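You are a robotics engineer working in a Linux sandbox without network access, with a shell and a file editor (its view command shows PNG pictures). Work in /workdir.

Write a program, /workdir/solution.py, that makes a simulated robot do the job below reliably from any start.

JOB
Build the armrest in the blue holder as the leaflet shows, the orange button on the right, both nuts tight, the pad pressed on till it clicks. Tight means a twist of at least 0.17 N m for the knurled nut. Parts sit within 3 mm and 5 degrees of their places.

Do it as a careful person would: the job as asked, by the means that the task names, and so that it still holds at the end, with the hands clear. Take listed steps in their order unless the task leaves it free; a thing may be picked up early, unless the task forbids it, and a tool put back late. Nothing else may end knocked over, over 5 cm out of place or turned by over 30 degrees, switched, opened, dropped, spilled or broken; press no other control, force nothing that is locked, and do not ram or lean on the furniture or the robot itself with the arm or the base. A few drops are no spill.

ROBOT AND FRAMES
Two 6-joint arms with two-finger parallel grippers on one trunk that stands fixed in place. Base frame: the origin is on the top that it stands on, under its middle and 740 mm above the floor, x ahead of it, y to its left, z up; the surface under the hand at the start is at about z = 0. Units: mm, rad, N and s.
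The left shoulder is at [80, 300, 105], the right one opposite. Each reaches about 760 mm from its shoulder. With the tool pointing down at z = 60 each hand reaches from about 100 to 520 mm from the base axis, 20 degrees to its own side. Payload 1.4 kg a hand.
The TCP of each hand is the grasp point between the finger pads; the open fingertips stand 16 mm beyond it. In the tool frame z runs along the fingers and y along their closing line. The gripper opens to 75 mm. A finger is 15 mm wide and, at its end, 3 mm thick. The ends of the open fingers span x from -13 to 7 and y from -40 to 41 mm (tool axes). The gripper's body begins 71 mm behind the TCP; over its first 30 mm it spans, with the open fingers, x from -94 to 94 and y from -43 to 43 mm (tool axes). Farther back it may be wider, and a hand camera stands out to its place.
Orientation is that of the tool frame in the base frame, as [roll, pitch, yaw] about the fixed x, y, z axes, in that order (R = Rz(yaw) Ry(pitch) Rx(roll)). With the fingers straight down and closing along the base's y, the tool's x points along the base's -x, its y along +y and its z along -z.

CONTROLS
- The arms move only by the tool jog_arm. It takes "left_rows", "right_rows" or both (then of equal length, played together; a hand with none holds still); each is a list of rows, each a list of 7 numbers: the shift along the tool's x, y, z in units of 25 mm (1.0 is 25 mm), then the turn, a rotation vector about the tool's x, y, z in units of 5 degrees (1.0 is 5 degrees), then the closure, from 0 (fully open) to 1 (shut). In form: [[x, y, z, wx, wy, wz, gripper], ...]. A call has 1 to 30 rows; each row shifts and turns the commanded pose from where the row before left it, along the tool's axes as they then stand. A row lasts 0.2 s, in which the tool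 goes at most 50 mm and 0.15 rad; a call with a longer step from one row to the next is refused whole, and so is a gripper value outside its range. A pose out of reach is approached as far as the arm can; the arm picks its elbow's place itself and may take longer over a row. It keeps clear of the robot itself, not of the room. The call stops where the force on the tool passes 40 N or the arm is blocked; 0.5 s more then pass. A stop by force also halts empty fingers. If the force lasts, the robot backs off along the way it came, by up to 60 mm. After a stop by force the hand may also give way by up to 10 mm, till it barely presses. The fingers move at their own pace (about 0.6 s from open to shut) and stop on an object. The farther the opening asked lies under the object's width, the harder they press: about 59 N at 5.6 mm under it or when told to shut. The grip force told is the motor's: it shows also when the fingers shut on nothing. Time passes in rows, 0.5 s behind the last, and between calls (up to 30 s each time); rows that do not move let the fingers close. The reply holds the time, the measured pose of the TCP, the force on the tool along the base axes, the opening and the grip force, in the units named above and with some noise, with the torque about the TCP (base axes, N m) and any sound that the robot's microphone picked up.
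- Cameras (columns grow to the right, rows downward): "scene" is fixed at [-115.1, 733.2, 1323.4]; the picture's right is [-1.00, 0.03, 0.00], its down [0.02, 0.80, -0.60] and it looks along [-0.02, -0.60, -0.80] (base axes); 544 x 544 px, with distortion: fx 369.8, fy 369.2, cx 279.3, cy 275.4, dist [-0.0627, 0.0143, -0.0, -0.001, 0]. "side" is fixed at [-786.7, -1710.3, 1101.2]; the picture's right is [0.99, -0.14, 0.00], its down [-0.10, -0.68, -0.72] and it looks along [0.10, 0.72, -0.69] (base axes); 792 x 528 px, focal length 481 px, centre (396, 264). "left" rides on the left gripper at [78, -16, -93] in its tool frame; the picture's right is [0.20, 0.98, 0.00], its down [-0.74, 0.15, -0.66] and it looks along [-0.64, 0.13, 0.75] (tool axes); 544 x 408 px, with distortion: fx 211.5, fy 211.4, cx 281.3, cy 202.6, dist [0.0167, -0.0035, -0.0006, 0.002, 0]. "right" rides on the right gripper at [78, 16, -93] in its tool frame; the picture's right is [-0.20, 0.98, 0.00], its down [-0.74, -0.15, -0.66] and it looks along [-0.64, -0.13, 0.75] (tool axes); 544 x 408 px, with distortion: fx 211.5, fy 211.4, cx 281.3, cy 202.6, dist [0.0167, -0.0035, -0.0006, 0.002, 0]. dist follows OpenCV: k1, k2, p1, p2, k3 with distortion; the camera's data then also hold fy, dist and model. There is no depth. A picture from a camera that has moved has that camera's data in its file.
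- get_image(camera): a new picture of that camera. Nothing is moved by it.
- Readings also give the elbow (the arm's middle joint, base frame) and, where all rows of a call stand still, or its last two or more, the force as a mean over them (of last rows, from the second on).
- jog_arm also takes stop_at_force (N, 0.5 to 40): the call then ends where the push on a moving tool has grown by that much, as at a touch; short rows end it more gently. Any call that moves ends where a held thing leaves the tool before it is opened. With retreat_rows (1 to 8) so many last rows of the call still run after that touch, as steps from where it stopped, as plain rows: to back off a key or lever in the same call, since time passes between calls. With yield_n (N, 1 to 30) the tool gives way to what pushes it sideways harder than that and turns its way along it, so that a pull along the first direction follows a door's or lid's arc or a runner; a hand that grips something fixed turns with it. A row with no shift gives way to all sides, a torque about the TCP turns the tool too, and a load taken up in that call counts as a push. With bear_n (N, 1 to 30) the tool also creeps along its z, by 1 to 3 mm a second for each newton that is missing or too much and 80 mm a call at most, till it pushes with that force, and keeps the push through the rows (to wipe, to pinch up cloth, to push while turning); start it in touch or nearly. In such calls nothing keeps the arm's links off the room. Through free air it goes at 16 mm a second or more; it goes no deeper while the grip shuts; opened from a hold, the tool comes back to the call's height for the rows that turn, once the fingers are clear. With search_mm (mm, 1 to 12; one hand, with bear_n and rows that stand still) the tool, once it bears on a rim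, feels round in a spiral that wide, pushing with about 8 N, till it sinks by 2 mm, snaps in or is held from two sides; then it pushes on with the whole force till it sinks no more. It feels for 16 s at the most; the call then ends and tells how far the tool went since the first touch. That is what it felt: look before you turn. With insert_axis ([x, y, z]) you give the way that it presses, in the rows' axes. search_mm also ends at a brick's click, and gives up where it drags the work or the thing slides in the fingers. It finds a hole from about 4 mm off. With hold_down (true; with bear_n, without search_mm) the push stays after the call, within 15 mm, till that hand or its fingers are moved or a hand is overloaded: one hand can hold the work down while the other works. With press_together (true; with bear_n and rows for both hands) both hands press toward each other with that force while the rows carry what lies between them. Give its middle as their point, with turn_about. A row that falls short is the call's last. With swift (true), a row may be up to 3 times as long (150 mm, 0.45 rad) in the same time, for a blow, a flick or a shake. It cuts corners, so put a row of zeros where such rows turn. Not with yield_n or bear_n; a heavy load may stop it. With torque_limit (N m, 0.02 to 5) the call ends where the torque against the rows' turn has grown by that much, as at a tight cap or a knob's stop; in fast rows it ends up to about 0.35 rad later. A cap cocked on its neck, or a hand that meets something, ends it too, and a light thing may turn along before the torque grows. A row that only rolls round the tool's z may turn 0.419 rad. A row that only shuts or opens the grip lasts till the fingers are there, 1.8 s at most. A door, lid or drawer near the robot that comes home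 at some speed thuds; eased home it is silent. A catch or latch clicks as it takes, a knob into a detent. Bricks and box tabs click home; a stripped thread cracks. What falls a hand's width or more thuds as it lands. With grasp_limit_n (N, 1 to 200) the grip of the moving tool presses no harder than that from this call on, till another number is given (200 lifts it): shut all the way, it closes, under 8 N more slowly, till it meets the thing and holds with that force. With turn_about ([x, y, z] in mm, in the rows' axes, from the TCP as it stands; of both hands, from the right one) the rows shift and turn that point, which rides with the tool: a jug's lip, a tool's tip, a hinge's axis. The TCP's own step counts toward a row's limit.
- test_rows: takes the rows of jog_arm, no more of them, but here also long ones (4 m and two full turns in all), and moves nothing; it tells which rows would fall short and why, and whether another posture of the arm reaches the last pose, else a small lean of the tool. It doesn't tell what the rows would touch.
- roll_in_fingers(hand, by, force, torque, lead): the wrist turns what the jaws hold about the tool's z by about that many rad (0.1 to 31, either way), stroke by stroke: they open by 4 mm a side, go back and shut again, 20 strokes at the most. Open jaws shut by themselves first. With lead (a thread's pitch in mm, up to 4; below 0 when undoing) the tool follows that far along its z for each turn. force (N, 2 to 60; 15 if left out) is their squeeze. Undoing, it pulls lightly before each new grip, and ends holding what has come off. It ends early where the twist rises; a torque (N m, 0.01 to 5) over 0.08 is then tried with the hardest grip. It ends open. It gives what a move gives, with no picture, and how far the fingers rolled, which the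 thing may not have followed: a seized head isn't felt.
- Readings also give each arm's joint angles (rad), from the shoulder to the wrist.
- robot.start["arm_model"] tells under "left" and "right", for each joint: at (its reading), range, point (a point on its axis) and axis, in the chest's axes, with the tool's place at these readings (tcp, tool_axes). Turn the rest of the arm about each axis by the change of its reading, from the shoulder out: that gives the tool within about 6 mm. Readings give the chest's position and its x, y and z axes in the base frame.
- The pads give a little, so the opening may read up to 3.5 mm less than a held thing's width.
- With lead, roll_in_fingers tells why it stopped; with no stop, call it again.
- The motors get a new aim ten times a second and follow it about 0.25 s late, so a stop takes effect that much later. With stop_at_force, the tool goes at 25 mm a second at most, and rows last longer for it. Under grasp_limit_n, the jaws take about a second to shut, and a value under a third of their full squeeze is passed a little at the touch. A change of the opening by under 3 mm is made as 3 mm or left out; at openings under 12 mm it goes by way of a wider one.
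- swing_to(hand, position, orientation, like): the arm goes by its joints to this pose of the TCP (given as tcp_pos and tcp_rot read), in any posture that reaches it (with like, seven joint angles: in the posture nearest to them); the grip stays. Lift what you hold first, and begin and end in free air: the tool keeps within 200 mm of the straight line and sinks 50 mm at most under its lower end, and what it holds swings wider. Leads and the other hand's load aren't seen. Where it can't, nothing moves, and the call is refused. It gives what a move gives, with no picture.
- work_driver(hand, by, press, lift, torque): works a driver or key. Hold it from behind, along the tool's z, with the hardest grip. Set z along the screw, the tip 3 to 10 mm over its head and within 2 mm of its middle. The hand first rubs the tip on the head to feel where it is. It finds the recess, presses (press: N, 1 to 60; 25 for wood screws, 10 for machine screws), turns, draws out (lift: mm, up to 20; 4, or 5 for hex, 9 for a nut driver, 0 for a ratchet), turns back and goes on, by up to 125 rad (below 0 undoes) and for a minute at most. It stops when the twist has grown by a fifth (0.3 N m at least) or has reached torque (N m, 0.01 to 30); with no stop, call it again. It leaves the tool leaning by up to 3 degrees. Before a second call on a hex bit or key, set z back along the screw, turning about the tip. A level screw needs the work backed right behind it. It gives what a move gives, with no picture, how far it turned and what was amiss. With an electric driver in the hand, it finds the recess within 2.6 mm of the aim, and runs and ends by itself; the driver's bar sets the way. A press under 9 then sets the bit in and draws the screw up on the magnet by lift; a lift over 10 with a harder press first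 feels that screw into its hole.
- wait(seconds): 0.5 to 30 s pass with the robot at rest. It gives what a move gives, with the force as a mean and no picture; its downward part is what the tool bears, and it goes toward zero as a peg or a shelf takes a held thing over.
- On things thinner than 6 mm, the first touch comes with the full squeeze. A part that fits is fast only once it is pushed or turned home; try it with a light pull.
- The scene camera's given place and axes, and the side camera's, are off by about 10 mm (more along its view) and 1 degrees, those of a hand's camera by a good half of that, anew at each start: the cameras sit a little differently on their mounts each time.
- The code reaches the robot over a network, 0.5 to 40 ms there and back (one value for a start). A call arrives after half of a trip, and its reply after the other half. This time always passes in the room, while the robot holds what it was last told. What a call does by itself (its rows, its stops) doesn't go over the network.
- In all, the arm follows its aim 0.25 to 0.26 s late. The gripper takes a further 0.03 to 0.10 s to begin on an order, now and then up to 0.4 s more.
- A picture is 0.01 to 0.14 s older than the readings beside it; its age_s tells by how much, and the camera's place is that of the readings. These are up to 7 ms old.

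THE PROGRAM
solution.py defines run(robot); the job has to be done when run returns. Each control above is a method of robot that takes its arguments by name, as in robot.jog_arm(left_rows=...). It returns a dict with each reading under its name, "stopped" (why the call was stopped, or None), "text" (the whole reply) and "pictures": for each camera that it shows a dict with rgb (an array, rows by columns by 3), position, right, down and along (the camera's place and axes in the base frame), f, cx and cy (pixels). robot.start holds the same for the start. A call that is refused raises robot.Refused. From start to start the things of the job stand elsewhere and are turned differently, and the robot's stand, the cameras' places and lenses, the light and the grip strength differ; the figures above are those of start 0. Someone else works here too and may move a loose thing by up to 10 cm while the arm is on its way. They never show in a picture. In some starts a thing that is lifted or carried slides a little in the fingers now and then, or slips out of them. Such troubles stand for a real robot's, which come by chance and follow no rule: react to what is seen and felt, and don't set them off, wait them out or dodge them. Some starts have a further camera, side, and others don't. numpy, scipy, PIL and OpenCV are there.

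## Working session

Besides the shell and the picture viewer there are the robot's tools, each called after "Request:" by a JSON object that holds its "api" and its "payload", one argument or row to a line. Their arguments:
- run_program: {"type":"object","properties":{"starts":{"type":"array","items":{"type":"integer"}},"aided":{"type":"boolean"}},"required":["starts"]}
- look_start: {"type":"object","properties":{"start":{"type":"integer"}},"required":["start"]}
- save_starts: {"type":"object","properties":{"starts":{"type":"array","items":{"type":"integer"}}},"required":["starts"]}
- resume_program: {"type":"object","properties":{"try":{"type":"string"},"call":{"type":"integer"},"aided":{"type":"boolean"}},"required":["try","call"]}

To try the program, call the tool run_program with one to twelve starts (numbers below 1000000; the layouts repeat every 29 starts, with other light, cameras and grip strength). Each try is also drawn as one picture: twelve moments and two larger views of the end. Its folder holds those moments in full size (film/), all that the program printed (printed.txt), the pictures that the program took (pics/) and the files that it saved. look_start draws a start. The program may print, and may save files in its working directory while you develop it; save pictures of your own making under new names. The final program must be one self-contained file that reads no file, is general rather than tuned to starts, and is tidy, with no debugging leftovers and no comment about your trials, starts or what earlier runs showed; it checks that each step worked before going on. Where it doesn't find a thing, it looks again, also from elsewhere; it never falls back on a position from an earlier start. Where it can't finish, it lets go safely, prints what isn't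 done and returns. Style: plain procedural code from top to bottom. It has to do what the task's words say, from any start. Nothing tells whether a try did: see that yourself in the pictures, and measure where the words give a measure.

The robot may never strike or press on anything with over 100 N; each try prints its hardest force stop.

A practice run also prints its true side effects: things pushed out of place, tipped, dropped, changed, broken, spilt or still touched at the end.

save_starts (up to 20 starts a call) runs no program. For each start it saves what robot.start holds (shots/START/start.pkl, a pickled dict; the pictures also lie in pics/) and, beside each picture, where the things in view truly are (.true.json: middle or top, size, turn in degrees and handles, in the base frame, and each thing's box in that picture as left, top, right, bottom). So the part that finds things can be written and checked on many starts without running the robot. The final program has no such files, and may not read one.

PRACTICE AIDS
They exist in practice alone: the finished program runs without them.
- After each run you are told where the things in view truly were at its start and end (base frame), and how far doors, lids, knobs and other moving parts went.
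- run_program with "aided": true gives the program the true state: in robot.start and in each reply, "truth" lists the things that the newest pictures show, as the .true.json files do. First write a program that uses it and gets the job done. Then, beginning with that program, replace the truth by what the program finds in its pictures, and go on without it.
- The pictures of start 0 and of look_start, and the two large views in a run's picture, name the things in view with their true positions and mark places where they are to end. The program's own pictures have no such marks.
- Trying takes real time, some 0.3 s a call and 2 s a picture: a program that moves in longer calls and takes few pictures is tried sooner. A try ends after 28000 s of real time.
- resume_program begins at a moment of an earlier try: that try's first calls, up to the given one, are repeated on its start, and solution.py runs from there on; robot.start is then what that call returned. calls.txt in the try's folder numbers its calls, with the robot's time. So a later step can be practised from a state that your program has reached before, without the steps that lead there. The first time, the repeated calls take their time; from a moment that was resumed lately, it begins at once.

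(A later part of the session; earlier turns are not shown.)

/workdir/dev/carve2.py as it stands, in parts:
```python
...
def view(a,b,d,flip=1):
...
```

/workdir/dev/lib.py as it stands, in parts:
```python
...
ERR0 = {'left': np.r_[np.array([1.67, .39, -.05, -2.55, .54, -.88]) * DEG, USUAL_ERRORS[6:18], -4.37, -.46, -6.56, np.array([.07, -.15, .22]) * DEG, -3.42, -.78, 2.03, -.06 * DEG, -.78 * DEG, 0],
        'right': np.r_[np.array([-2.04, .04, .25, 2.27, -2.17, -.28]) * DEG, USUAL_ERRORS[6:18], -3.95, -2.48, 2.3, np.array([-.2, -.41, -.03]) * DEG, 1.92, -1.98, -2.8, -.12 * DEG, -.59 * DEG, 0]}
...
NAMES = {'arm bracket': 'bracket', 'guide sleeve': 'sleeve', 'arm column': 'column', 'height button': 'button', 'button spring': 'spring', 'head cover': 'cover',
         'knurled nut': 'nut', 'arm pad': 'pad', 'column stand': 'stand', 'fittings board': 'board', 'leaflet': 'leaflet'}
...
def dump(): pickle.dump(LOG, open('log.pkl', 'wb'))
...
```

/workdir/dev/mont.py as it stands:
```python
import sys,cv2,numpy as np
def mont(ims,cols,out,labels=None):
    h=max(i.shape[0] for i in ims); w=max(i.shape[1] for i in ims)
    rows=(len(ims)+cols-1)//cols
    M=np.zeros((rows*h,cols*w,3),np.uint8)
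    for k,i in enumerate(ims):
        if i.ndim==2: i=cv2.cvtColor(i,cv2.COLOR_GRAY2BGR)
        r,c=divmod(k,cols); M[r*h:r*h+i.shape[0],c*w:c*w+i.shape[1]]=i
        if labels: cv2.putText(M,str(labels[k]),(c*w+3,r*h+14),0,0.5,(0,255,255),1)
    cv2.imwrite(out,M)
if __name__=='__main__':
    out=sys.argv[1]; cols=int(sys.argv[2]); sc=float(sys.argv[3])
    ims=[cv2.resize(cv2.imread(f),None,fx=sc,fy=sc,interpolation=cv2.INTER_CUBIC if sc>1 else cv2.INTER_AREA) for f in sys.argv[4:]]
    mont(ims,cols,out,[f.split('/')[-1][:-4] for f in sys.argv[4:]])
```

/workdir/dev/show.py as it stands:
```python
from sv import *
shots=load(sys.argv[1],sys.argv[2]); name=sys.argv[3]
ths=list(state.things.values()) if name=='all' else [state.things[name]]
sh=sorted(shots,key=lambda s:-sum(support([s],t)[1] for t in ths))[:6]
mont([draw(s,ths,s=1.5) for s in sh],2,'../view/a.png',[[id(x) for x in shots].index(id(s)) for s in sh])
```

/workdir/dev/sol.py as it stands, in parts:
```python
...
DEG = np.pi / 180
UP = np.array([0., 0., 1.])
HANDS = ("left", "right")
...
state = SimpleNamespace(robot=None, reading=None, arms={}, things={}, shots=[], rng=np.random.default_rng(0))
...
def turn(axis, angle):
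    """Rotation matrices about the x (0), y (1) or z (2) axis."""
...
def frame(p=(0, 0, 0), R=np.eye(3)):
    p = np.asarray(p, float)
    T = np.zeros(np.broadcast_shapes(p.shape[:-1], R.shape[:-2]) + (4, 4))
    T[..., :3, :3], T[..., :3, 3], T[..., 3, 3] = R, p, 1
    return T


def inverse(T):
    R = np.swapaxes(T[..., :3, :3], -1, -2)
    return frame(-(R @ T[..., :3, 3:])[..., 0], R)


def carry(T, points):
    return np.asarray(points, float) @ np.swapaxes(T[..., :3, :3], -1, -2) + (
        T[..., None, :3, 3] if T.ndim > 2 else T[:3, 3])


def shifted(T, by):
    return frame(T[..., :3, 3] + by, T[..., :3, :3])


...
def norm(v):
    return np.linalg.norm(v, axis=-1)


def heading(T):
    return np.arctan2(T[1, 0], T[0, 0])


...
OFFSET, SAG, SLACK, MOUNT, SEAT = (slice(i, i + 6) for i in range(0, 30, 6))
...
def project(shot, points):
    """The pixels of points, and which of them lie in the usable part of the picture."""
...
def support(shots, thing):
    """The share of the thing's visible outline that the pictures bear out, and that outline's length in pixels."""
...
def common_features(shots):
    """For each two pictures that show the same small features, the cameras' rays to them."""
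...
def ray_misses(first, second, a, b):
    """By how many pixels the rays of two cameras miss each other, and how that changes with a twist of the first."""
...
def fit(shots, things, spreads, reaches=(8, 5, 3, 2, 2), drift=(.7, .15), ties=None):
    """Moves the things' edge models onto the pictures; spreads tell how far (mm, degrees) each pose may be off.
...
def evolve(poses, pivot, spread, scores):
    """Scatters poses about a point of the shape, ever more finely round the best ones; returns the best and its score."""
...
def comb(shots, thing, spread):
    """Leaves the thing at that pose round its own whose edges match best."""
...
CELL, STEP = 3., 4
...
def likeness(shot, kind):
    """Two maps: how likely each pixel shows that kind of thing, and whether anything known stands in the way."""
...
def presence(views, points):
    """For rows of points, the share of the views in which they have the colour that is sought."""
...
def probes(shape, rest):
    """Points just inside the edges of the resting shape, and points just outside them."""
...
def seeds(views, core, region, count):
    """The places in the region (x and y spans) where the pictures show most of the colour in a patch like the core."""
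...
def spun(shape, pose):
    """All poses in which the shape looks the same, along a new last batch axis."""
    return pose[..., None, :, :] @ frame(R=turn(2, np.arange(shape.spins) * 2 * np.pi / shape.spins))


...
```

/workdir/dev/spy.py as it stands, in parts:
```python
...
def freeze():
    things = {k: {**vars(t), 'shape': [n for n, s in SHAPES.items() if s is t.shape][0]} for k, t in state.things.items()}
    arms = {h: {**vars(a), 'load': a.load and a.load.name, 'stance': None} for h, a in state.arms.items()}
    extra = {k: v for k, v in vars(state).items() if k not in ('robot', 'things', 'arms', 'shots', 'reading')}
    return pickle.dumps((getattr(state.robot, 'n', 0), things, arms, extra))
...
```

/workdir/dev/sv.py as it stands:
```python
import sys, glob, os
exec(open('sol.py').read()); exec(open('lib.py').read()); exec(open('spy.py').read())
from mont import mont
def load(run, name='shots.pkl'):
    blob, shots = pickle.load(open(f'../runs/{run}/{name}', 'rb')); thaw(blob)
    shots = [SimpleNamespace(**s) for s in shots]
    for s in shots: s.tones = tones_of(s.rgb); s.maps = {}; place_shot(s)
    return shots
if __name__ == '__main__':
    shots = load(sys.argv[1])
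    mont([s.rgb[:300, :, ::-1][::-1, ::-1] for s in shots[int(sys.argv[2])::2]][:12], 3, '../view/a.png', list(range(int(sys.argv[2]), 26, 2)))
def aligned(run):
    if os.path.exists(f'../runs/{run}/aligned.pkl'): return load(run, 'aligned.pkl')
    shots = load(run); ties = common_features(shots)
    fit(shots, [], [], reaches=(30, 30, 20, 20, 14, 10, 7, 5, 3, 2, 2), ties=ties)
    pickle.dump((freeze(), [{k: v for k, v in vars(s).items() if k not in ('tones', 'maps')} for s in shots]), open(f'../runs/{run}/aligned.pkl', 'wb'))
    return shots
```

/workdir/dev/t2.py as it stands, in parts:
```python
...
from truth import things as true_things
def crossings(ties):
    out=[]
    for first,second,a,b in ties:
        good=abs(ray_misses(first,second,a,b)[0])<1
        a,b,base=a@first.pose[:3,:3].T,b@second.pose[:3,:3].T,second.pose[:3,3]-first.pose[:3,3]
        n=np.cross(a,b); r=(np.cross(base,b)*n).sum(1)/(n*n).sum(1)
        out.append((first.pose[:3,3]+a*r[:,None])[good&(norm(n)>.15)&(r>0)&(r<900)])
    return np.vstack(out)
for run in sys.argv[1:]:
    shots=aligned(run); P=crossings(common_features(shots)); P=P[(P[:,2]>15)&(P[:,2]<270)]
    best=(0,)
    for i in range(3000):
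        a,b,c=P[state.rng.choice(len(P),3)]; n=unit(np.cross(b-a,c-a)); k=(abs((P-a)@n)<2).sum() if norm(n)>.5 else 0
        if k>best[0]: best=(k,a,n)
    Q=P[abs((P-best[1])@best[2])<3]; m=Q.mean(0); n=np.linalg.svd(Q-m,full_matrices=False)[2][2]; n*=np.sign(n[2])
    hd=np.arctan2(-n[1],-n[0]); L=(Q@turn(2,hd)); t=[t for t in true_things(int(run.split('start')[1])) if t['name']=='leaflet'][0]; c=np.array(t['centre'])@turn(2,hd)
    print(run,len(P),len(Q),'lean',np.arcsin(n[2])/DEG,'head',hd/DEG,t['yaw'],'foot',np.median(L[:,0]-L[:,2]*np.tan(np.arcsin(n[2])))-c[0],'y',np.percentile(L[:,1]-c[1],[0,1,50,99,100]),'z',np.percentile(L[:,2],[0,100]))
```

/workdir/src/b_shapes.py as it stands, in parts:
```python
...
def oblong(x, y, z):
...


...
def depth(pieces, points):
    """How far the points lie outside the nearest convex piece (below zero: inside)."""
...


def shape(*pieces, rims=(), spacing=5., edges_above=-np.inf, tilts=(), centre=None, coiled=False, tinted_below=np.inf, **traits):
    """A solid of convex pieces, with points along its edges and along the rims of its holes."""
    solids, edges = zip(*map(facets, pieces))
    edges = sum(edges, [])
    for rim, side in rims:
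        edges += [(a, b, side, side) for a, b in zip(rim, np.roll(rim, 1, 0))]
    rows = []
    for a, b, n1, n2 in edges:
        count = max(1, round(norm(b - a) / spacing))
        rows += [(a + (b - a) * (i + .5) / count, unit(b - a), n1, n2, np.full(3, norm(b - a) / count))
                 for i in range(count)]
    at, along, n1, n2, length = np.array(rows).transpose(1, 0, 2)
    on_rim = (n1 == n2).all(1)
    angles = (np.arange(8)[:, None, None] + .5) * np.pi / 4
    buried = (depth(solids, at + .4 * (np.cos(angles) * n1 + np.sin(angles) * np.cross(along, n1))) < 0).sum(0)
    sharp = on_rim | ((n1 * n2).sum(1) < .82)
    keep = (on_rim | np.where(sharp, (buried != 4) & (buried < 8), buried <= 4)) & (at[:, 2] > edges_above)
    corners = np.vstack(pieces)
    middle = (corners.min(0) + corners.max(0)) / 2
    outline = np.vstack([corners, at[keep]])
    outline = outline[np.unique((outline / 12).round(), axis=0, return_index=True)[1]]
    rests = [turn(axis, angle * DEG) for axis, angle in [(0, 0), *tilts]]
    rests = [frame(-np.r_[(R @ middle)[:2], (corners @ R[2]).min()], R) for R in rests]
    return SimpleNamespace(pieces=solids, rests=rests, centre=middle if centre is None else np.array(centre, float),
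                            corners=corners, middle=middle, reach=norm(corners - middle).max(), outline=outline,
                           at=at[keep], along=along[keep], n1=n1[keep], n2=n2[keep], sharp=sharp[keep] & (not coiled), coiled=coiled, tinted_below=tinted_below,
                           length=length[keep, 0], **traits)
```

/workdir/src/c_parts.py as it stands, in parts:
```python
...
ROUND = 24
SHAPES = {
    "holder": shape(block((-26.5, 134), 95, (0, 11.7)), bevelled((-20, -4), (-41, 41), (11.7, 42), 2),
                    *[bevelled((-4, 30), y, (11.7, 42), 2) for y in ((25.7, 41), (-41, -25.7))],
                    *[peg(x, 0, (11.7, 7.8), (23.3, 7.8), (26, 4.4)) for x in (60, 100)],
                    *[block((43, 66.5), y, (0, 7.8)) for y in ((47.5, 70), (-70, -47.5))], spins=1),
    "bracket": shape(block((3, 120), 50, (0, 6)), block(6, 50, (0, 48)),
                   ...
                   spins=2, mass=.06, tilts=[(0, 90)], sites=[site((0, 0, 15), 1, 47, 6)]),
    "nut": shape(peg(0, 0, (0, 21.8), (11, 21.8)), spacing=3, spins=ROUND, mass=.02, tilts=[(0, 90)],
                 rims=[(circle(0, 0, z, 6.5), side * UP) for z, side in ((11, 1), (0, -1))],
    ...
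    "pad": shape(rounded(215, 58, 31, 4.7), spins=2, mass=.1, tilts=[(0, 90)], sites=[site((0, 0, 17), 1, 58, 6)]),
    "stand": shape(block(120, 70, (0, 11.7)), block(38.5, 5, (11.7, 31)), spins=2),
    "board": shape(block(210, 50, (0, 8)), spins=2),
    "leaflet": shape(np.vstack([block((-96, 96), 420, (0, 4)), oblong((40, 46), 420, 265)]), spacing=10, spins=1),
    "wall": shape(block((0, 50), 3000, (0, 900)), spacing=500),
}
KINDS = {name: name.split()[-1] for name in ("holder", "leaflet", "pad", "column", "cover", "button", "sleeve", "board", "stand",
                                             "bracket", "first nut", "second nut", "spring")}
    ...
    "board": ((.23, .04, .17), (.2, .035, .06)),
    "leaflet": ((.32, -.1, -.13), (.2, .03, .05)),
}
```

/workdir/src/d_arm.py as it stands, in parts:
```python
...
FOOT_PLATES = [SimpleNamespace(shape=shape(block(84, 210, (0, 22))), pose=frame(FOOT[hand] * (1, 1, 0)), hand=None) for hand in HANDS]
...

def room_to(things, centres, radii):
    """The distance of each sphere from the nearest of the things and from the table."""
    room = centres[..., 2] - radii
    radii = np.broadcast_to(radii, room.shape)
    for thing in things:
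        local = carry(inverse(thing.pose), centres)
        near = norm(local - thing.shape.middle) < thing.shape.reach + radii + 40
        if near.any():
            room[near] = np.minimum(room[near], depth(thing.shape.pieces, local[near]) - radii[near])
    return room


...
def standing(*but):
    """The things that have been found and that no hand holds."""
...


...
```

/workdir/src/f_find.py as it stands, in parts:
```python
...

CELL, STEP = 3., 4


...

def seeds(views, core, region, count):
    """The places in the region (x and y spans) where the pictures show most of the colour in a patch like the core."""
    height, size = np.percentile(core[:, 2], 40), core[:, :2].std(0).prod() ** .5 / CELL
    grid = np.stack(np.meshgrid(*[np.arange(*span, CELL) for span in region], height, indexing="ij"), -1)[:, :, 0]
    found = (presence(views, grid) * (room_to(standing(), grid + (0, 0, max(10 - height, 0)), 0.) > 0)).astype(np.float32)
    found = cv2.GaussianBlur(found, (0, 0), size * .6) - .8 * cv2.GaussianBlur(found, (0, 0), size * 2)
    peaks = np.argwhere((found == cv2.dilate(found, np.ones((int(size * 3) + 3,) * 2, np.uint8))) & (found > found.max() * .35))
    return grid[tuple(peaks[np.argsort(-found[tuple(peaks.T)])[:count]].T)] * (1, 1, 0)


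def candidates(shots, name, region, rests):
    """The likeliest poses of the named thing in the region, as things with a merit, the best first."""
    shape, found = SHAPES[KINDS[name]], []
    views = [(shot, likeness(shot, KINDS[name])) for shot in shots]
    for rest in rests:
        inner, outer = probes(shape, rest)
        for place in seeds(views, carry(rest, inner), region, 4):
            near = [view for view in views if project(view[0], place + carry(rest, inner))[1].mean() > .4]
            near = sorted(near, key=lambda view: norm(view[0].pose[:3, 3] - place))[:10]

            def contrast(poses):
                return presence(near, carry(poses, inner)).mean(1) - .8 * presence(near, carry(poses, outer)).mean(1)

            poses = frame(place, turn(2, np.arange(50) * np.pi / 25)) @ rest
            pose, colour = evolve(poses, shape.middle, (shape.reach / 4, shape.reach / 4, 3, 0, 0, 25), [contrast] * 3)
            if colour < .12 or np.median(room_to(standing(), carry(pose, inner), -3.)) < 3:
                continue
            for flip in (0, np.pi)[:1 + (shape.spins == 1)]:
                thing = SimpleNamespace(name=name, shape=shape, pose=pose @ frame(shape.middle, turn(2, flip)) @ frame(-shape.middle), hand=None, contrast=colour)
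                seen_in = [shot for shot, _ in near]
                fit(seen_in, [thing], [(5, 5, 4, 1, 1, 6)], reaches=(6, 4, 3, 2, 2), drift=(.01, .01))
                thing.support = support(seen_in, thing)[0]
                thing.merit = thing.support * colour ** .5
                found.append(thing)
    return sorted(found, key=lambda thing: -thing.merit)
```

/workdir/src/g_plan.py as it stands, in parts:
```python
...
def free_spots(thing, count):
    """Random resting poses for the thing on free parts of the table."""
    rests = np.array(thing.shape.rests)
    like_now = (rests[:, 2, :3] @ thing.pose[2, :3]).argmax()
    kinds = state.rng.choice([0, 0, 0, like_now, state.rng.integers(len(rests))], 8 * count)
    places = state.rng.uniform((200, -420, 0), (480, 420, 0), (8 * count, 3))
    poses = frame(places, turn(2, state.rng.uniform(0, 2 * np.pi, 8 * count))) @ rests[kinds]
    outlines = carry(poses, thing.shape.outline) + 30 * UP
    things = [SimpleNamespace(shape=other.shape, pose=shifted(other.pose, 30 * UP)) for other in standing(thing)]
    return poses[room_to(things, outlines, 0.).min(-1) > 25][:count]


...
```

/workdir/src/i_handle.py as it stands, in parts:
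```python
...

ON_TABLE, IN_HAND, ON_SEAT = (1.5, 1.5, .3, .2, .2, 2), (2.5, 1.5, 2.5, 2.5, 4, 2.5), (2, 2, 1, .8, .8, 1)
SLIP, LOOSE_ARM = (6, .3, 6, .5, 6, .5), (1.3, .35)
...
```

```bash
cd /workdir; python - <<'E'
s=open('src/d_arm.py').read()
s=s.replace('''def room_to(things, centres, radii):
    """The distance of each sphere from the nearest of the things and from the table."""
    room = centres[..., 2] - radii
''','''def room_to(things, centres, radii, table=0.):
    """The distance of each sphere from the nearest of the things and from a table at that height."""
    room = centres[..., 2] - radii - table
''')
open('src/d_arm.py','w').write(s)
s=open('src/g_plan.py').read()
s=s.replace('''    outlines = carry(poses, thing.shape.outline) + 30 * UP
    things = [SimpleNamespace(shape=other.shape, pose=shifted(other.pose, 30 * UP)) for other in standing(thing)]
    return poses[room_to(things, outlines, 0.).min(-1) > 25][:count]''','''    return poses[room_to(standing(thing), carry(poses, thing.shape.outline), 0., -np.inf).min(-1) > 25][:count]''')
open('src/g_plan.py','w').write(s)
s=open('src/c_parts.py').read()
s=s.replace('oblong((40, 46), 420, 265)','oblong((62, 66), 420, 265)')
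s=s.replace('''    "leaflet": ((.32, -.1, -.13), (.2, .03, .05)),
''','')
s=s.replace('("holder", "leaflet", "pad",','("leaflet", "holder", "pad",')
open('src/c_parts.py','w').write(s)
s=open('src/f_find.py').read()
s=s.replace('np.median(room_to(standing(), carry(pose, inner), -3.)) < 3','np.median(room_to(standing(), carry(pose, inner), 0., -np.inf)) < 1')
s+='''

def crossings(ties):
    """The points in space at which the rays to common features meet."""
    points = [np.zeros((0, 3))]
    for first, second, a, b in ties:
        meet = abs(ray_misses(first, second, a, b)[0]) < 1
        a, b, base = a @ first.pose[:3, :3].T, b @ second.pose[:3, :3].T, second.pose[:3, 3] - first.pose[:3, 3]
        normal = np.cross(a, b)
        length = (np.cross(base, b) * normal).sum(1) / (normal ** 2).sum(1)
        points.append((first.pose[:3, 3] + a * length[:, None])[meet & (norm(normal) > .15) & (length > 0) & (length < 900)])
    return np.vstack(points)


def find_leaflet(shots, ties):
    """Finds the leaning sheet that most of the common features lie on."""
    points = crossings(ties)
    points = points[(points[:, 2] > 15) & (points[:, 2] < 265)]
    axes = turn(2, np.arange(-90, 91) * DEG)
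    ahead, aside, up = np.moveaxis(points @ axes, -1, 0)
    front = ahead - up * 158 / 265
    votes = np.array([np.convolve(np.histogram(row, 400, (200, 1000))[0], np.ones(4), "same") for row in front])
    if votes.max() < 40:
        return
    best, step = np.unravel_index(votes.argmax(), votes.shape)
    middle = np.percentile(aside[best][abs(front[best] - 200 - 2 * step) < 5], (1, 99)).mean()
    leaflet = SimpleNamespace(name="leaflet", shape=SHAPES["leaflet"], hand=None,
                              pose=frame(axes[best] @ (200 + 2 * step + 96, middle, 0), axes[best]))
    comb(shots, leaflet, (22, 22, 3, .3, .3, .7))
    fit(shots, [leaflet], [(5, 5, 4, 1, 1, 2)], drift=(.01, .01))
    state.things["leaflet"] = leaflet
'''
open('src/f_find.py','w').write(s)
E
python dev/build.py; cd dev; cat > t.py <<'E'
from sv import *
from truth import things as true_things
REGION=((-30,760),(-620,620))
for run in sys.argv[1:]:
    shots=aligned(run); S=int(run.split('start')[1]); T=[t for s in (S%29,S%29+29) if s<40 for t in true_things(s)]
    print(run); ties=common_features(shots); find_leaflet(shots,ties); L=state.things['leaflet']; print('  leaflet',L.pose[:3,3],heading(L.pose)/DEG,support(shots,L),[t['centre'] for t in T if t['name']=='leaflet'][0])
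    for name in [n for n in KINDS if n!='leaflet']:
        t0=time.time()
        sh=SHAPES[KINDS[name]]
        c=candidates(shots,name,REGION,sh.rests if name in('column','button') else sh.rests[:1])
        tr=[t for t in T if NAMES[t['name']]==KINDS[name]]
        txt=''
        for x in c[:3]:
            m=carry(x.pose,sh.middle); d=min([norm(m-t['centre']) for t in tr],default=-1)
            txt+=f" | {m.round().astype(int)} y{heading(x.pose)/DEG:.0f} t{np.arccos(x.pose[2,2])/DEG:.0f} d{d:.0f} c{x.contrast:.2f} s{x.support:.2f}"
        print(f'  {name:10s} {time.time()-t0:.1f}',txt)
        if c: state.things[name]=c[0]
        if name=='holder': state.things['wall']=SimpleNamespace(name='wall',shape=SHAPES['wall'],hand=None,pose=frame(L.pose[:3,3]*(1,1,0),turn(2,heading(c[0].pose)))@frame((110,0,0)))
        if name in('pad','bracket'):
            ths=[t for t in state.things.values() if t.name not in ('wall',)]
            for t in ths:
                r=max(t.shape.rests,key=lambda r:r[2,:3]@t.pose[2,:3]); m=carry(t.pose,t.shape.middle); R=t.pose[:3,:3]@r[:3,:3].T
                t.pose=frame(m*(1,1,0),turn(2,np.arctan2(R[1,0],R[0,0])))@r
            fit(shots,ths,[(20,20,.5,.3,.3,5)]*len(ths),reaches=(10,8,6,4,3,2,2),ties=ties)
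            print('   cal',round(time.time()-t0,1),[(t.name,round(support(shots,t)[0],2).item(),round(carry(t.pose,t.shape.corners)[:,2].min(),1).item()) for t in ths])
    pickle.dump((freeze(), [{k: v for k, v in vars(s).items() if k not in ('tones', 'maps')} for s in shots]), open(f'../runs/{run}/found.pkl', 'wb'))
E
python t.py 028_start{0,24}; python show.py 028_start24 found.pkl all
```

```text
028_start0
  leaflet [ 605.16 -295.19   -6.06] -3.006834037089155 (np.float64(0.6168193004844302), np.float64(5296.492448271866)) [612.0, -284.0, 133.0]
  holder     2.0  | [330  -4  17] y-1 t1 d-1 c0.40 s0.72 | [330  -4  17] y179 t1 d-1 c0.40 s0.42
  pad        2.2  | [ 426 -263    8] y93 t1 d12 c0.70 s0.94 | [ 426 -263    8] y93 t1 d12 c0.70 s0.94 | [471  86  20] y-169 t0 d345 c0.27 s0.13
   cal 3.8 [('leaflet', 0.66, 0.7), ('holder', 0.81, -1.7), ('pad', 0.97, -1.5)]
  column     6.1  | [461  84  65] y110 t1 d8 c0.54 s0.80 | [461  84  65] y-70 t1 d8 c0.54 s0.76 | [507 104  24] y120 t85 d66 c0.34 s0.17
  cover      1.9  | [ 324 -279   14] y-98 t0 d8 c0.67 s0.85 | [296 612  14] y1 t0 d888 c0.27 s0.27 | [ 83 607  18] y-2 t0 d916 c0.32 s0.16
  button     4.1  | [ 192 -183   21] y-72 t1 d5 c0.38 s0.71 | [ 194 -187   24] y83 t162 d8 c0.41 s0.36 | [ 159 -374   16] y42 t0 d195 c0.27 s0.40
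  sleeve     2.3  | [250 306  19] y-45 t1 d7 c0.48 s0.83 | [ 509 -153   28] y-75 t0 d532 c0.28 s0.16 | [ 516 -113   18] y-84 t0 d502 c0.27 s0.15
  board      2.2  | [ 250 -233    5] y-91 t1 d7 c0.49 s0.79 | [ 250 -236    5] y89 t1 d8 c0.46 s0.70 | [380 248   2] y88 t0 d494 c0.28 s0.25
  stand      2.3  | [372 294  11] y-91 t1 d10 c0.39 s0.71 | [372 294  12] y-91 t1 d9 c0.38 s0.69 | [ 240 -188   14] y-92 t1 d504 c0.29 s0.28
  bracket    2.7  | [120   6  85] y-129 t1 d3 c0.46 s0.67 | [118   5  86] y51 t1 d4 c0.46 s0.33 | [ 110 -622   84] y178 t1 d627 c0.30 s0.21
   cal 5.4 [('leaflet', 0.64, 0.2), ('holder', 0.81, -0.6), ('pad', 0.97, -1.0), ('column', 0.86, -0.5), ('cover', 0.88, -0.8), ('button', 0.77, 0.0), ('sleeve', 0.85, 0.4), ('board', 0.82, -0.5), ('stand', 0.78, -0.5), ('bracket', 0.86, 0.4)]
  first nut  2.1  | [ 160 -375    5] y-171 t0 d8 c0.55 s0.87 | [  75 -160    5] y175 t0 d4 c0.41 s0.78
  second nut 2.0  | [  75 -160    6] y72 t0 d4 c0.37 s0.73
  spring     2.0 
028_start24
  leaflet [ 686.19 -158.69    1.39] 44.34104540122253 (np.float64(0.5549359227135564), np.float64(4837.397899485718)) [698.0, -138.0, 133.0]
  holder     1.8  | [ 296 -125   19] y44 t1 d-1 c0.38 s0.51 | [ 297 -122   20] y-135 t2 d-1 c0.38 s0.27
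  pad        2.1  | [ 525 -228   12] y-51 t2 d20 c0.65 s0.85 | [ 29 481  20] y45 t2 d862 c0.20 s0.41 | [ 741 -551   15] y-136 t0 d393 c0.12 s0.37
   cal 3.6 [('leaflet', 0.6, 0.3), ('holder', 0.72, -1.0), ('pad', 0.93, -1.2)]
  column     6.7  | [175 123  63] y34 t1 d7 c0.39 s0.39 | [175 123  63] y-146 t1 d7 c0.39 s0.34 | [175 119  70] y43 t1 d9 c0.40 s0.24
  cover      2.2  | [343  71   9] y-11 t1 d11 c0.57 s0.59 | [248 -17  10] y31 t1 d131 c0.35 s0.34 | [ 122 -547    9] y-48 t0 d661 c0.30 s0.35
  button     5.4  | [ 337 -269   16] y123 t78 d17 c0.52 s0.57 | [ 334 -271   17] y4 t162 d21 c0.40 s0.36 | [ 341 -267   16] y178 t162 d13 c0.40 s0.34
  sleeve     2.0  | [  28 -140   27] y-24 t0 d10 c0.38 s0.36 | [ 677 -270   16] y-47 t0 d655 c0.22 s0.24 | [ 583 -176   22] y-51 t0 d550 c0.24 s0.18
  board      2.0  | [ 327 -360    6] y122 t1 d20 c0.48 s0.66 | [ 328 -360    5] y123 t1 d19 c0.52 s0.57 | [100  92   4] y-37 t0 d505 c0.21 s0.07
  stand      1.8  | [ 54 126  13] y-60 t1 d8 c0.25 s0.64
  bracket    2.9  | [222 -31  82] y-147 t1 d4 c0.58 s0.71 | [223 -31  83] y33 t1 d3 c0.58 s0.38 | [ 701 -602   80] y40 t0 d747 c0.22 s0.20
   cal 5.2 [('leaflet', 0.59, -0.4), ('holder', 0.74, -0.7), ('pad', 0.93, -1.6), ('column', 0.8, 0.1), ('cover', 0.81, -1.0), ('button', 0.67, -0.1), ('sleeve', 0.84, 0.6), ('board', 0.75, -0.5), ('stand', 0.82, -0.3), ('bracket', 0.78, -0.2)]
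  first nut  2.1  | [ 525 -405    5] y-108 t0 d25 c0.56 s0.79 | [ 423 -231    6] y-104 t0 d17 c0.59 s0.71
  second nut 2.0  | [ 423 -231    6] y-172 t0 d18 c0.54 s0.71
  spring     1.9 
```

View /workdir/view/a.png

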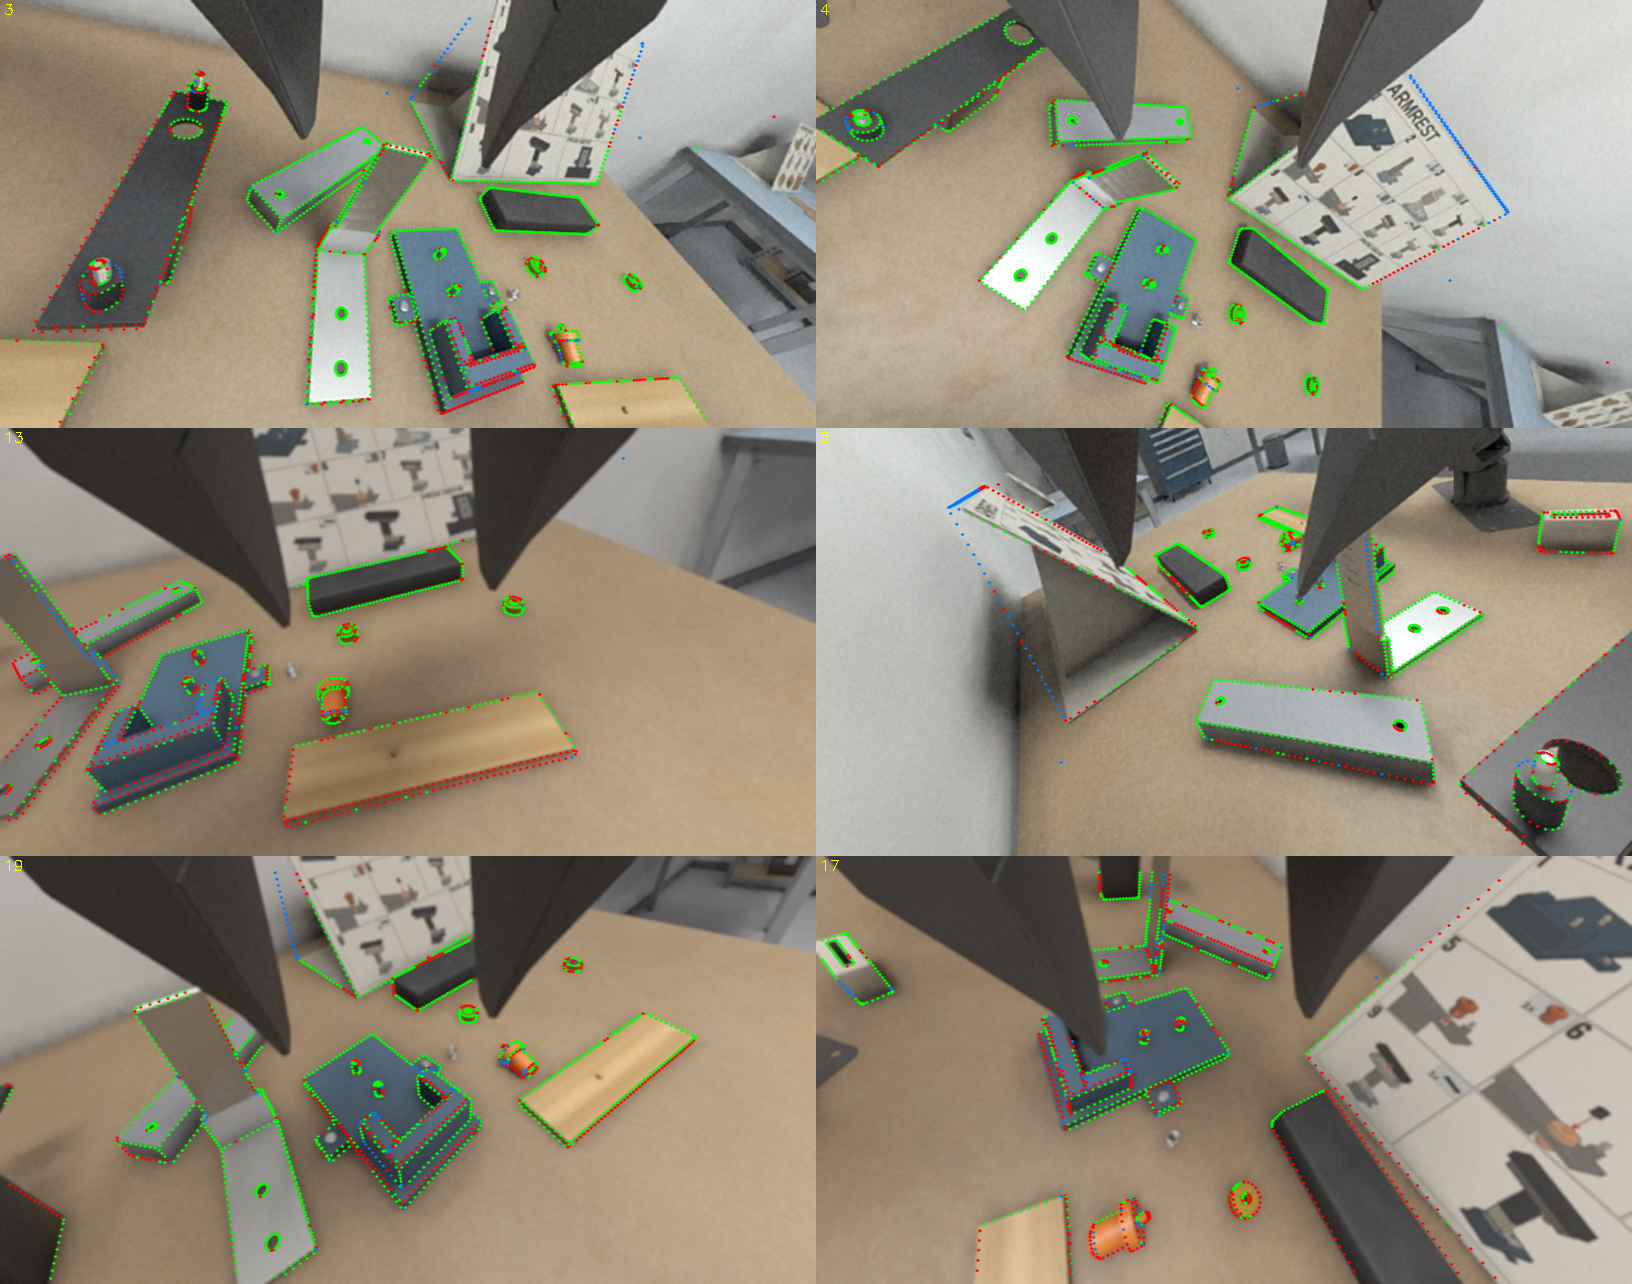

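```bash
cd /workdir/dev; cat > t2.py <<'E'
from sv import *
REGION=((-30,760),(-620,620)); ims=[]
for run in sys.argv[1:]:
    shots=load(run,'found.pkl')
    for h in HANDS:
        D=np.array([s.stances[h].drift for s in shots if s.hand==h]); e=state.arms[h].errors
        print(h,'drift rms',np.sqrt((D**2).mean(0))/(1,1,1,DEG,DEG,DEG),'sag',e[SAG]*1e3,'slack',e[SLACK]*1e3)
        for e in [e]+[ERR0[h]]*run.endswith('t0'): print('  ',h,e[OFFSET]/DEG,e[MOUNT]/(1,1,1,DEG,DEG,DEG),e[SEAT]/(1,1,1,DEG,DEG,DEG))
    state.things.pop('spring',None)
    sh=SHAPES['spring']; views=[(s,likeness(s,'spring')) for s in shots]; inner,outer=probes(sh,sh.rests[0])
    print(seeds(views,inner,REGION,10))
    grid=np.stack(np.meshgrid(*[np.arange(*span, CELL) for span in REGION], 5, indexing="ij"), -1)[:, :, 0]
    ims.append(cv2.resize((presence(views,grid)*255).astype(np.uint8)[::-1,::-1],None,fx=2,fy=2))
mont(ims,2,'../view/a.png')
E
python t2.py 028_start{0,24}
```

```text
left drift rms [0.28 0.27 0.19 0.04 0.05 0.04] sag [ 0.    0.75  0.11  6.78 16.27 -0.  ] slack [-2.71 -0.83 -0.4  -0.8  -1.78 -1.16]
   left [ 1.25  1.06 -1.11 -2.03  0.23 -1.04] [-4.62 -0.65 -7.47  0.12  0.01  0.27] [-4.57  1.2  -0.06  0.07 -0.9  -0.  ]
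   left [ 1.67  0.39 -0.05 -2.55  0.54 -0.88] [-4.37 -0.46 -6.56  0.07 -0.15  0.22] [-3.42 -0.78  2.03 -0.06 -0.78  0.  ]
right drift rms [0.17 0.11 0.04 0.03 0.03 0.03] sag [-0.    0.97  0.73  7.31 18.63  0.  ] slack [-2.36 -0.62 -0.27 -0.77 -1.57 -1.45]
   right [-1.91  0.03  0.23  2.23 -2.1  -0.21] [-3.44 -1.78  2.92 -0.16 -0.37 -0.08] [ 3.31 -1.14 -0.96  0.03 -0.64 -0.  ]
   right [-2.04  0.04  0.25  2.27 -2.17 -0.28] [-3.95 -2.48  2.3  -0.2  -0.41 -0.03] [ 1.92 -1.98 -2.8  -0.12 -0.59  0.  ]
[[ 519. -149.    0.]
 [ 516. -173.    0.]
 [ 516. -185.    0.]
 [ 519. -104.    0.]
 [ 513. -236.    0.]
 [ 519. -122.    0.]
 [ 510. -302.    0.]
 [ 516. -215.    0.]
 [ 501. -494.    0.]
 [ 504. -425.    0.]]
left drift rms [0.19 0.13 0.26 0.08 0.03 0.07] sag [ 0.    1.03  0.54  8.17 14.76  0.  ] slack [-2.82 -0.56 -0.65 -0.49 -1.08 -0.92]
   left [ 2.43  1.01 -1.27 -3.79  1.71 -0.89] [ 4.73 -0.74 -1.16 -0.2   0.12  0.35] [-5.69 -0.29 -0.12 -0.3  -0.84 -0.  ]
right drift rms [0.56 0.32 0.1  0.05 0.06 0.06] sag [ 0.    1.23 -0.07  8.44 19.79 -0.  ] slack [-3.08 -1.01 -0.48 -0.88 -1.51 -1.59]
   right [-2.47  1.    0.03  4.68 -0.56 -0.  ] [-13.24  -1.91   7.07   0.12   0.16  -0.05] [ 5.98  0.16 -2.67  0.03 -1.25 -0.  ]
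[[ 480.  -83.    0.]
 [ 570. -176.    0.]
 [ 513. -116.    0.]
 [ 558. -161.    0.]
 [ 255.   61.    0.]
 [ 594.   37.    0.]
 [ 525.  -32.    0.]
 [ 498.  -59.    0.]
 [ 510.  -47.    0.]
 [ 351.   43.    0.]]
```

View /workdir/view/a.png

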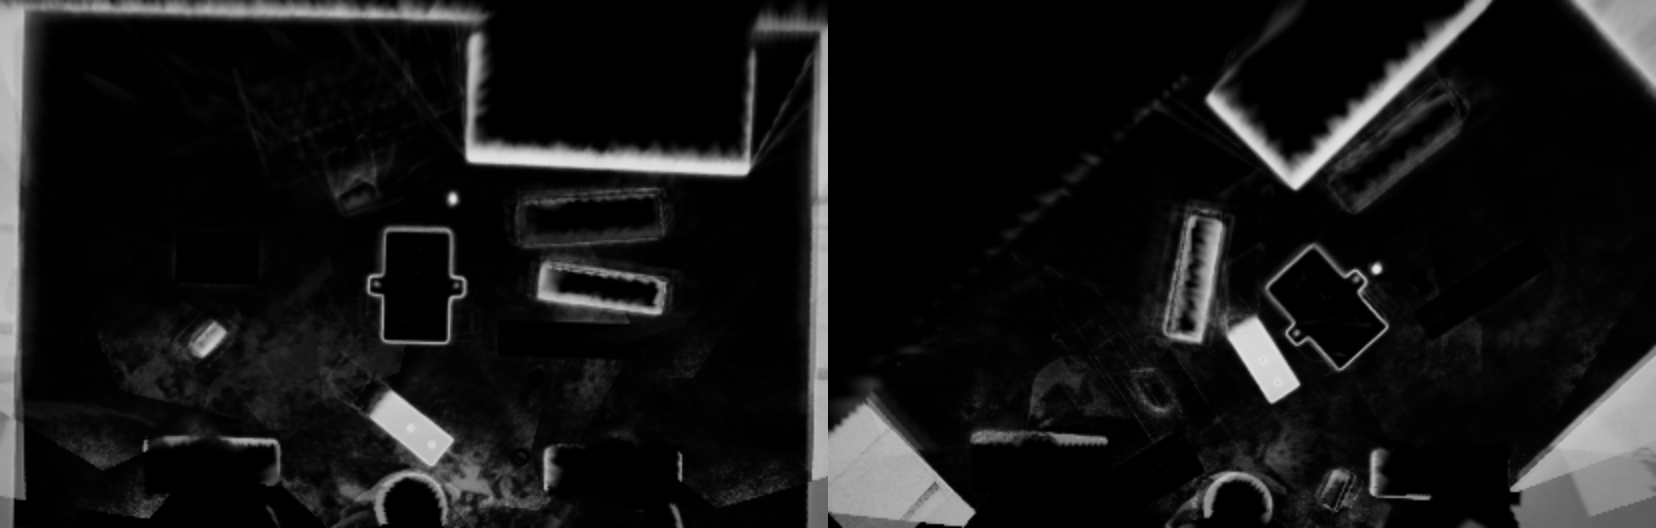

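```bash
cd /workdir; python - <<'E'
s=open('src/f_find.py').read()
a=s.index('def seeds('); b=s.index('def crossings')
s=s[:a]+'''def seeds(views, core, region):
    """The places in the region (x and y spans) where the pictures show most of the colour in a patch like the core."""
    height, size = np.percentile(core[:, 2], 40), core[:, :2].std(0).prod() ** .5 / CELL
    grid = np.stack(np.meshgrid(*[np.arange(*span, CELL) for span in region], height, indexing="ij"), -1)[:, :, 0]
    found = presence(views, grid).astype(np.float32)
    found = cv2.GaussianBlur(found, (0, 0), size * .6) - .9 * cv2.GaussianBlur(found, (0, 0), size * 2)
    found *= (room_to(standing() + FOOT_PLATES, grid + UP * max(13 - height, 0), 0.) > 1) & (norm(grid[..., :2]) > 70)
    peaks = np.argwhere((found == cv2.dilate(found, np.ones((int(size * 3) + 5,) * 2, np.uint8))) & (found > found.max() * .4))
    return grid[tuple(peaks[np.argsort(-found[tuple(peaks.T)])[:6]].T)] * (1, 1, 0)


def new_thing(name, pose):
    return SimpleNamespace(name=name, shape=SHAPES[name.split()[-1]], pose=pose, hand=None, spread=LOOSE, merit=0.)


def candidates(views, name, region, rest):
    """The likely poses of the named thing in the region, resting that way, as things with a merit."""
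    shape, found = SHAPES[KINDS[name]], []
    inner, outer = probes(shape, rest)
    for place in seeds(views, carry(rest, inner), region):
        near = [view for view in views if project(view[0], place + carry(rest, inner))[1].mean() > .4]
        near = sorted(near, key=lambda view: norm(view[0].pose[:3, 3] - place))[:10]
        shots = [shot for shot, _ in near]

        def contrast(poses):
            return presence(near, carry(poses, inner)).mean(1) - .8 * presence(near, carry(poses, outer)).mean(1)

        pose, colour = evolve(frame(place, turn(2, np.arange(50) * np.pi / 25)) @ rest, shape.middle,
                              (shape.reach / 4, shape.reach / 4, 3, 0, 0, 25), [contrast] * 3)
        if colour < .15 or np.median(room_to(standing(), carry(pose, inner), 0., -np.inf)) < 1:
            continue
        for flip in (0, np.pi)[:1 + (shape.spins == 1)]:
            thing = new_thing(name, pose @ frame(shape.middle, turn(2, flip)) @ frame(-shape.middle))
            fit(shots, [thing], [(5, 5, 4, 1, 1, 6)], reaches=(6, 4, 3), drift=(.01, .01))
            settle(shots, thing)
            thing.support = support(shots, thing)[0]
            thing.merit = thing.support * min(colour / .4, 1) * (1 if thing.spread is ON_TABLE else .85)
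            thing.colour = colour
            found.append(thing)
    return found


def settle(shots, thing):
    """Stands the thing on what is under it, if it is near one of its ways to rest, and fits it to the pictures."""
    shape = thing.shape
    rest = max(shape.rests, key=lambda rest: lean_of(shape, rest) @ lean_of(shape, thing.pose))
    middle, lowest = carry(thing.pose, shape.middle) * (1, 1, 0), carry(thing.pose, shape.corners)[:, 2].min()
    levels = [0.] + [shelf.shape.deck for shelf in standing(thing) if shelf.shape.deck
                     and depth(shelf.shape.pieces, carry(inverse(shelf.pose), middle + 3 * UP)) < 0]
    thing.spread = LOOSE
    if lean_of(shape, rest) @ lean_of(shape, thing.pose) > np.cos(14 * DEG) and abs(lowest - levels[-1]) < 9:
        likes = spun(shape, thing.pose)[:, :3, :3] @ rest[:3, :3].T
        R = likes[likes[:, 2, 2].argmax()]
        thing.pose, thing.spread = frame(middle + UP * levels[-1], turn(2, heading(R))) @ rest, ON_TABLE
    fit(shots, [thing], [np.multiply(thing.spread, (2, 2, 1, 1, 1, 2))], reaches=(4, 3, 2, 2), drift=(.01, .01))


def lean_of(shape, pose):
    """Which way is up in the shape's axes, as far as it matters for a shape that looks the same when spun."""
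    up = pose[2, :3]
    return up if shape.spins == 1 else np.r_[abs(up[:2]), up[2]] if shape.spins == 2 else np.r_[norm(up[:2]), up[2]]


def find(shots, name, region=WHOLE_TABLE, least=.45):
    """Seeks the named thing in the pictures, upright first; if it is there, it is added to the known things."""
    state.things.pop(name, None)
    views, shape, found = [(shot, likeness(shot, KINDS[name])) for shot in shots], SHAPES[KINDS[name]], []
    for rest in shape.rests + shape.leans:
        found = sorted(found + candidates(views, name, region, rest), key=lambda thing: -thing.merit)
        if found and found[0].merit > least + .22:
            break
    report(name, found)
    if found and found[0].merit > least:
        state.things[name] = found[0]
    return name in state.things


'''+s[b:]
s=s.replace('''CELL, STEP = 3., 4
''','''CELL, STEP, WHOLE_TABLE = 3., 4, ((-30, 760), (-640, 640))
ON_TABLE, LOOSE = (1.5, 1.5, .3, .2, .2, 2), (2, 2, 2, 8, 8, 8)
''')
s=s.replace('''    leaflet = SimpleNamespace(name="leaflet", shape=SHAPES["leaflet"], hand=None,
                              pose=frame(axes[best] @ (200 + 2 * step + 96, middle, 0), axes[best]))''','''    leaflet = new_thing("leaflet", frame(axes[best] @ (200 + 2 * step + 96, middle, 0), axes[best]))''')
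s=s.replace('''    fit(shots, [leaflet], [(5, 5, 4, 1, 1, 2)], drift=(.01, .01))
''','''    settle(shots, leaflet)
''')
open('src/f_find.py','w').write(s)
s=open('src/i_handle.py').read()
s=s.replace('ON_TABLE, IN_HAND, ON_SEAT = (1.5, 1.5, .3, .2, .2, 2), ','IN_HAND, ON_SEAT = ')
open('src/i_handle.py','w').write(s)
s=open('src/b_shapes.py').read()
s=s.replace('tilts=(), centre=None, coiled=False, tinted_below=np.inf, **traits','tilts=(), leans=(), centre=None, coiled=False, tinted_below=np.inf, deck=0., **traits').replace('tinted_below=tinted_below,','tinted_below=tinted_below, deck=deck,')
s=s.replace('[(0, 0), *tilts]]','[(0, 0), *tilts, *leans]]').replace('rests=rests,','rests=rests[:1 + len(tilts)], leans=rests[1 + len(tilts):],')
open('src/b_shapes.py','w').write(s)
s=open('src/c_parts.py').read()
s=s.replace('spacing=3, spins=ROUND, mass=.02, tilts=[(0, 90)],','spacing=3, spins=ROUND, mass=.02, tilts=[(0, 90)], leans=[(0, 36)],')
s=s.replace('''(-70, -47.5))], spins=1)''','''(-70, -47.5))], spins=1, deck=11.7)''').replace('(11.7, 31)), spins=2)','(11.7, 31)), spins=2, deck=11.7)').replace('(0, 8)), spins=2)','(0, 8)), spins=2, deck=8.)')
s=s.replace('oblong((62, 66), 420, 265)','oblong((57, 61), 420, 258)')
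open('src/c_parts.py','w').write(s)
s=open('src/h_z_look.py').read()
s+='''

# ---------------------------------------------------------------- surveying the table

def spots_in(region, step):
    return np.array([(x, y, 10.) for x in np.arange(region[0][0] + step, region[0][1] - step, step)
                     for y in np.arange(region[1][0] + step, region[1][1] - step / 2, step)])


def calibrate(shots, ties, reaches=(10, 8, 6, 4, 3, 2, 2)):
    """Fits the arms' errors and the places of the things found so far to all the pictures."""
    things = [thing for thing in state.things.values() if thing.name not in ("leaflet", "wall")]
    fit(shots, things, [np.multiply(thing.spread, (10, 10, 1.5, 1.5, 1.5, 2)) for thing in things], reaches, ties=ties)
    if "leaflet" in state.things:
        settle(shots, state.things["leaflet"])


def take_stock(shots):
    """Calibrates the arms and finds whatever is still missing, the large things first."""
    ties = common_features(shots)
    if "holder" not in state.things:
        fit(shots, [], [], (30, 30, 20, 20, 14, 10, 7, 5, 3, 2, 2), ties=ties)
    if "leaflet" not in state.things:
        find_leaflet(shots, ties)
    for names, least in ((("holder", "pad"), .3), (("column", "cover", "board", "stand", "bracket"), .33), (KINDS, .45)):
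        for name in names:
            if name not in state.things and name != "leaflet":
                find(shots, name, least=least)
        calibrate(shots, ties)
        if "holder" in state.things and "leaflet" in state.things:
            along = turn(2, heading(state.things["holder"].pose))
            state.things["wall"] = new_thing("wall", frame(state.things["leaflet"].pose[:3, 3] + along @ (110, 0, 0), along))
'''
open('src/h_z_look.py','w').write(s)
open('dev/lib.py','a').write('''
def report(name, found):
    txt = ''
    for x in found[:3]:
        txt += f" | {carry(x.pose, x.shape.middle).round().astype(int)} y{heading(x.pose)/DEG:.0f} t{np.arccos(min(x.pose[2,2],1))/DEG:.0f}{'L' * (x.spread is LOOSE)} c{x.colour:.2f} s{x.support:.2f} m{x.merit:.2f}"
    print(f'  {name:10s} {time.process_time():.0f}', txt)
''')
E
python dev/build.py; cd dev; cat > t.py <<'E'
from sv import *
from truth import things as true_things
if os.environ.get('Q'): report=lambda *a:None; import sv; sv.report=report
for run in sys.argv[1:]:
    shots=load(run); S=int(run.split('start')[1]); T=[t for s in (S%29,S%29+29) if s<40 for t in true_things(s)]
    t0=time.time(); take_stock(shots); txt=f'{run} {time.time()-t0:.0f}s '
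    pairs=[(carry(x.pose,x.shape.middle),min([t['centre'] for t in T if NAMES[t['name']]==n],key=lambda c:norm(c-carry(x.pose,x.shape.middle)))) for n,x in state.things.items() if n in('pad','cover','bracket','sleeve','column','board','stand') and any(NAMES[t['name']]==n for t in T)]
    A,B=np.array(pairs).transpose(1,0,2); M=cv2.estimateAffinePartial2D(A[:,:2],B[:,:2],ransacReprojThreshold=8)[0]; txt+=f'scale {norm(M[0,:2]):.4f} '
    for n in KINDS:
        if n not in state.things: txt+=f' MISSING {n};'; continue
        x=state.things[n]; m=carry(x.pose,x.shape.middle); m=np.r_[M@np.r_[m[:2],1],m[2]]
        d=min([norm(m-t['centre']) for t in T if NAMES[t['name']]==KINDS[n]],default=-1)
        txt+=f" {n[:3]} {support(shots,x)[0]:.2f}"+(f" d{d:.0f}" if d>2.5 else '')+(' LOOSE' if x.spread is LOOSE else '')+(f' t{np.arccos(x.pose[2,2])/DEG:.0f}' if x.pose[2,2]<.99 else '')+';'
    print(txt,flush=True)
    pickle.dump((freeze(), [{k: v for k, v in vars(s).items() if k not in ('tones', 'maps')} for s in shots]), open(f'../runs/{run}/found.pkl', 'wb'))
E
export OMP_NUM_THREADS=1 OPENBLAS_NUM_THREADS=1; python t.py 028_start{0,24,4} > /tmp/a.txt & python t.py 028_start{13,17,26} > /tmp/b.txt; wait; cat /tmp/a.txt /tmp/b.txt | cut -c1-230
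```

```text
Traceback (most recent call last):
  File "/workdir/dev/t.py", line 6, in <module>
    t0=time.time(); take_stock(shots); txt=f'{run} {time.time()-t0:.0f}s '
                    ~~~~~~~~~~^^^^^^^
  File "<string>", line 1339, in take_stock
TypeError: fit() takes 3 positional arguments but 4 were given
Traceback (most recent call last):
  File "/workdir/dev/t.py", line 6, in <module>
    t0=time.time(); take_stock(shots); txt=f'{run} {time.time()-t0:.0f}s '
                    ~~~~~~~~~~^^^^^^^
  File "<string>", line 1339, in take_stock
TypeError: fit() takes 3 positional arguments but 4 were given
```

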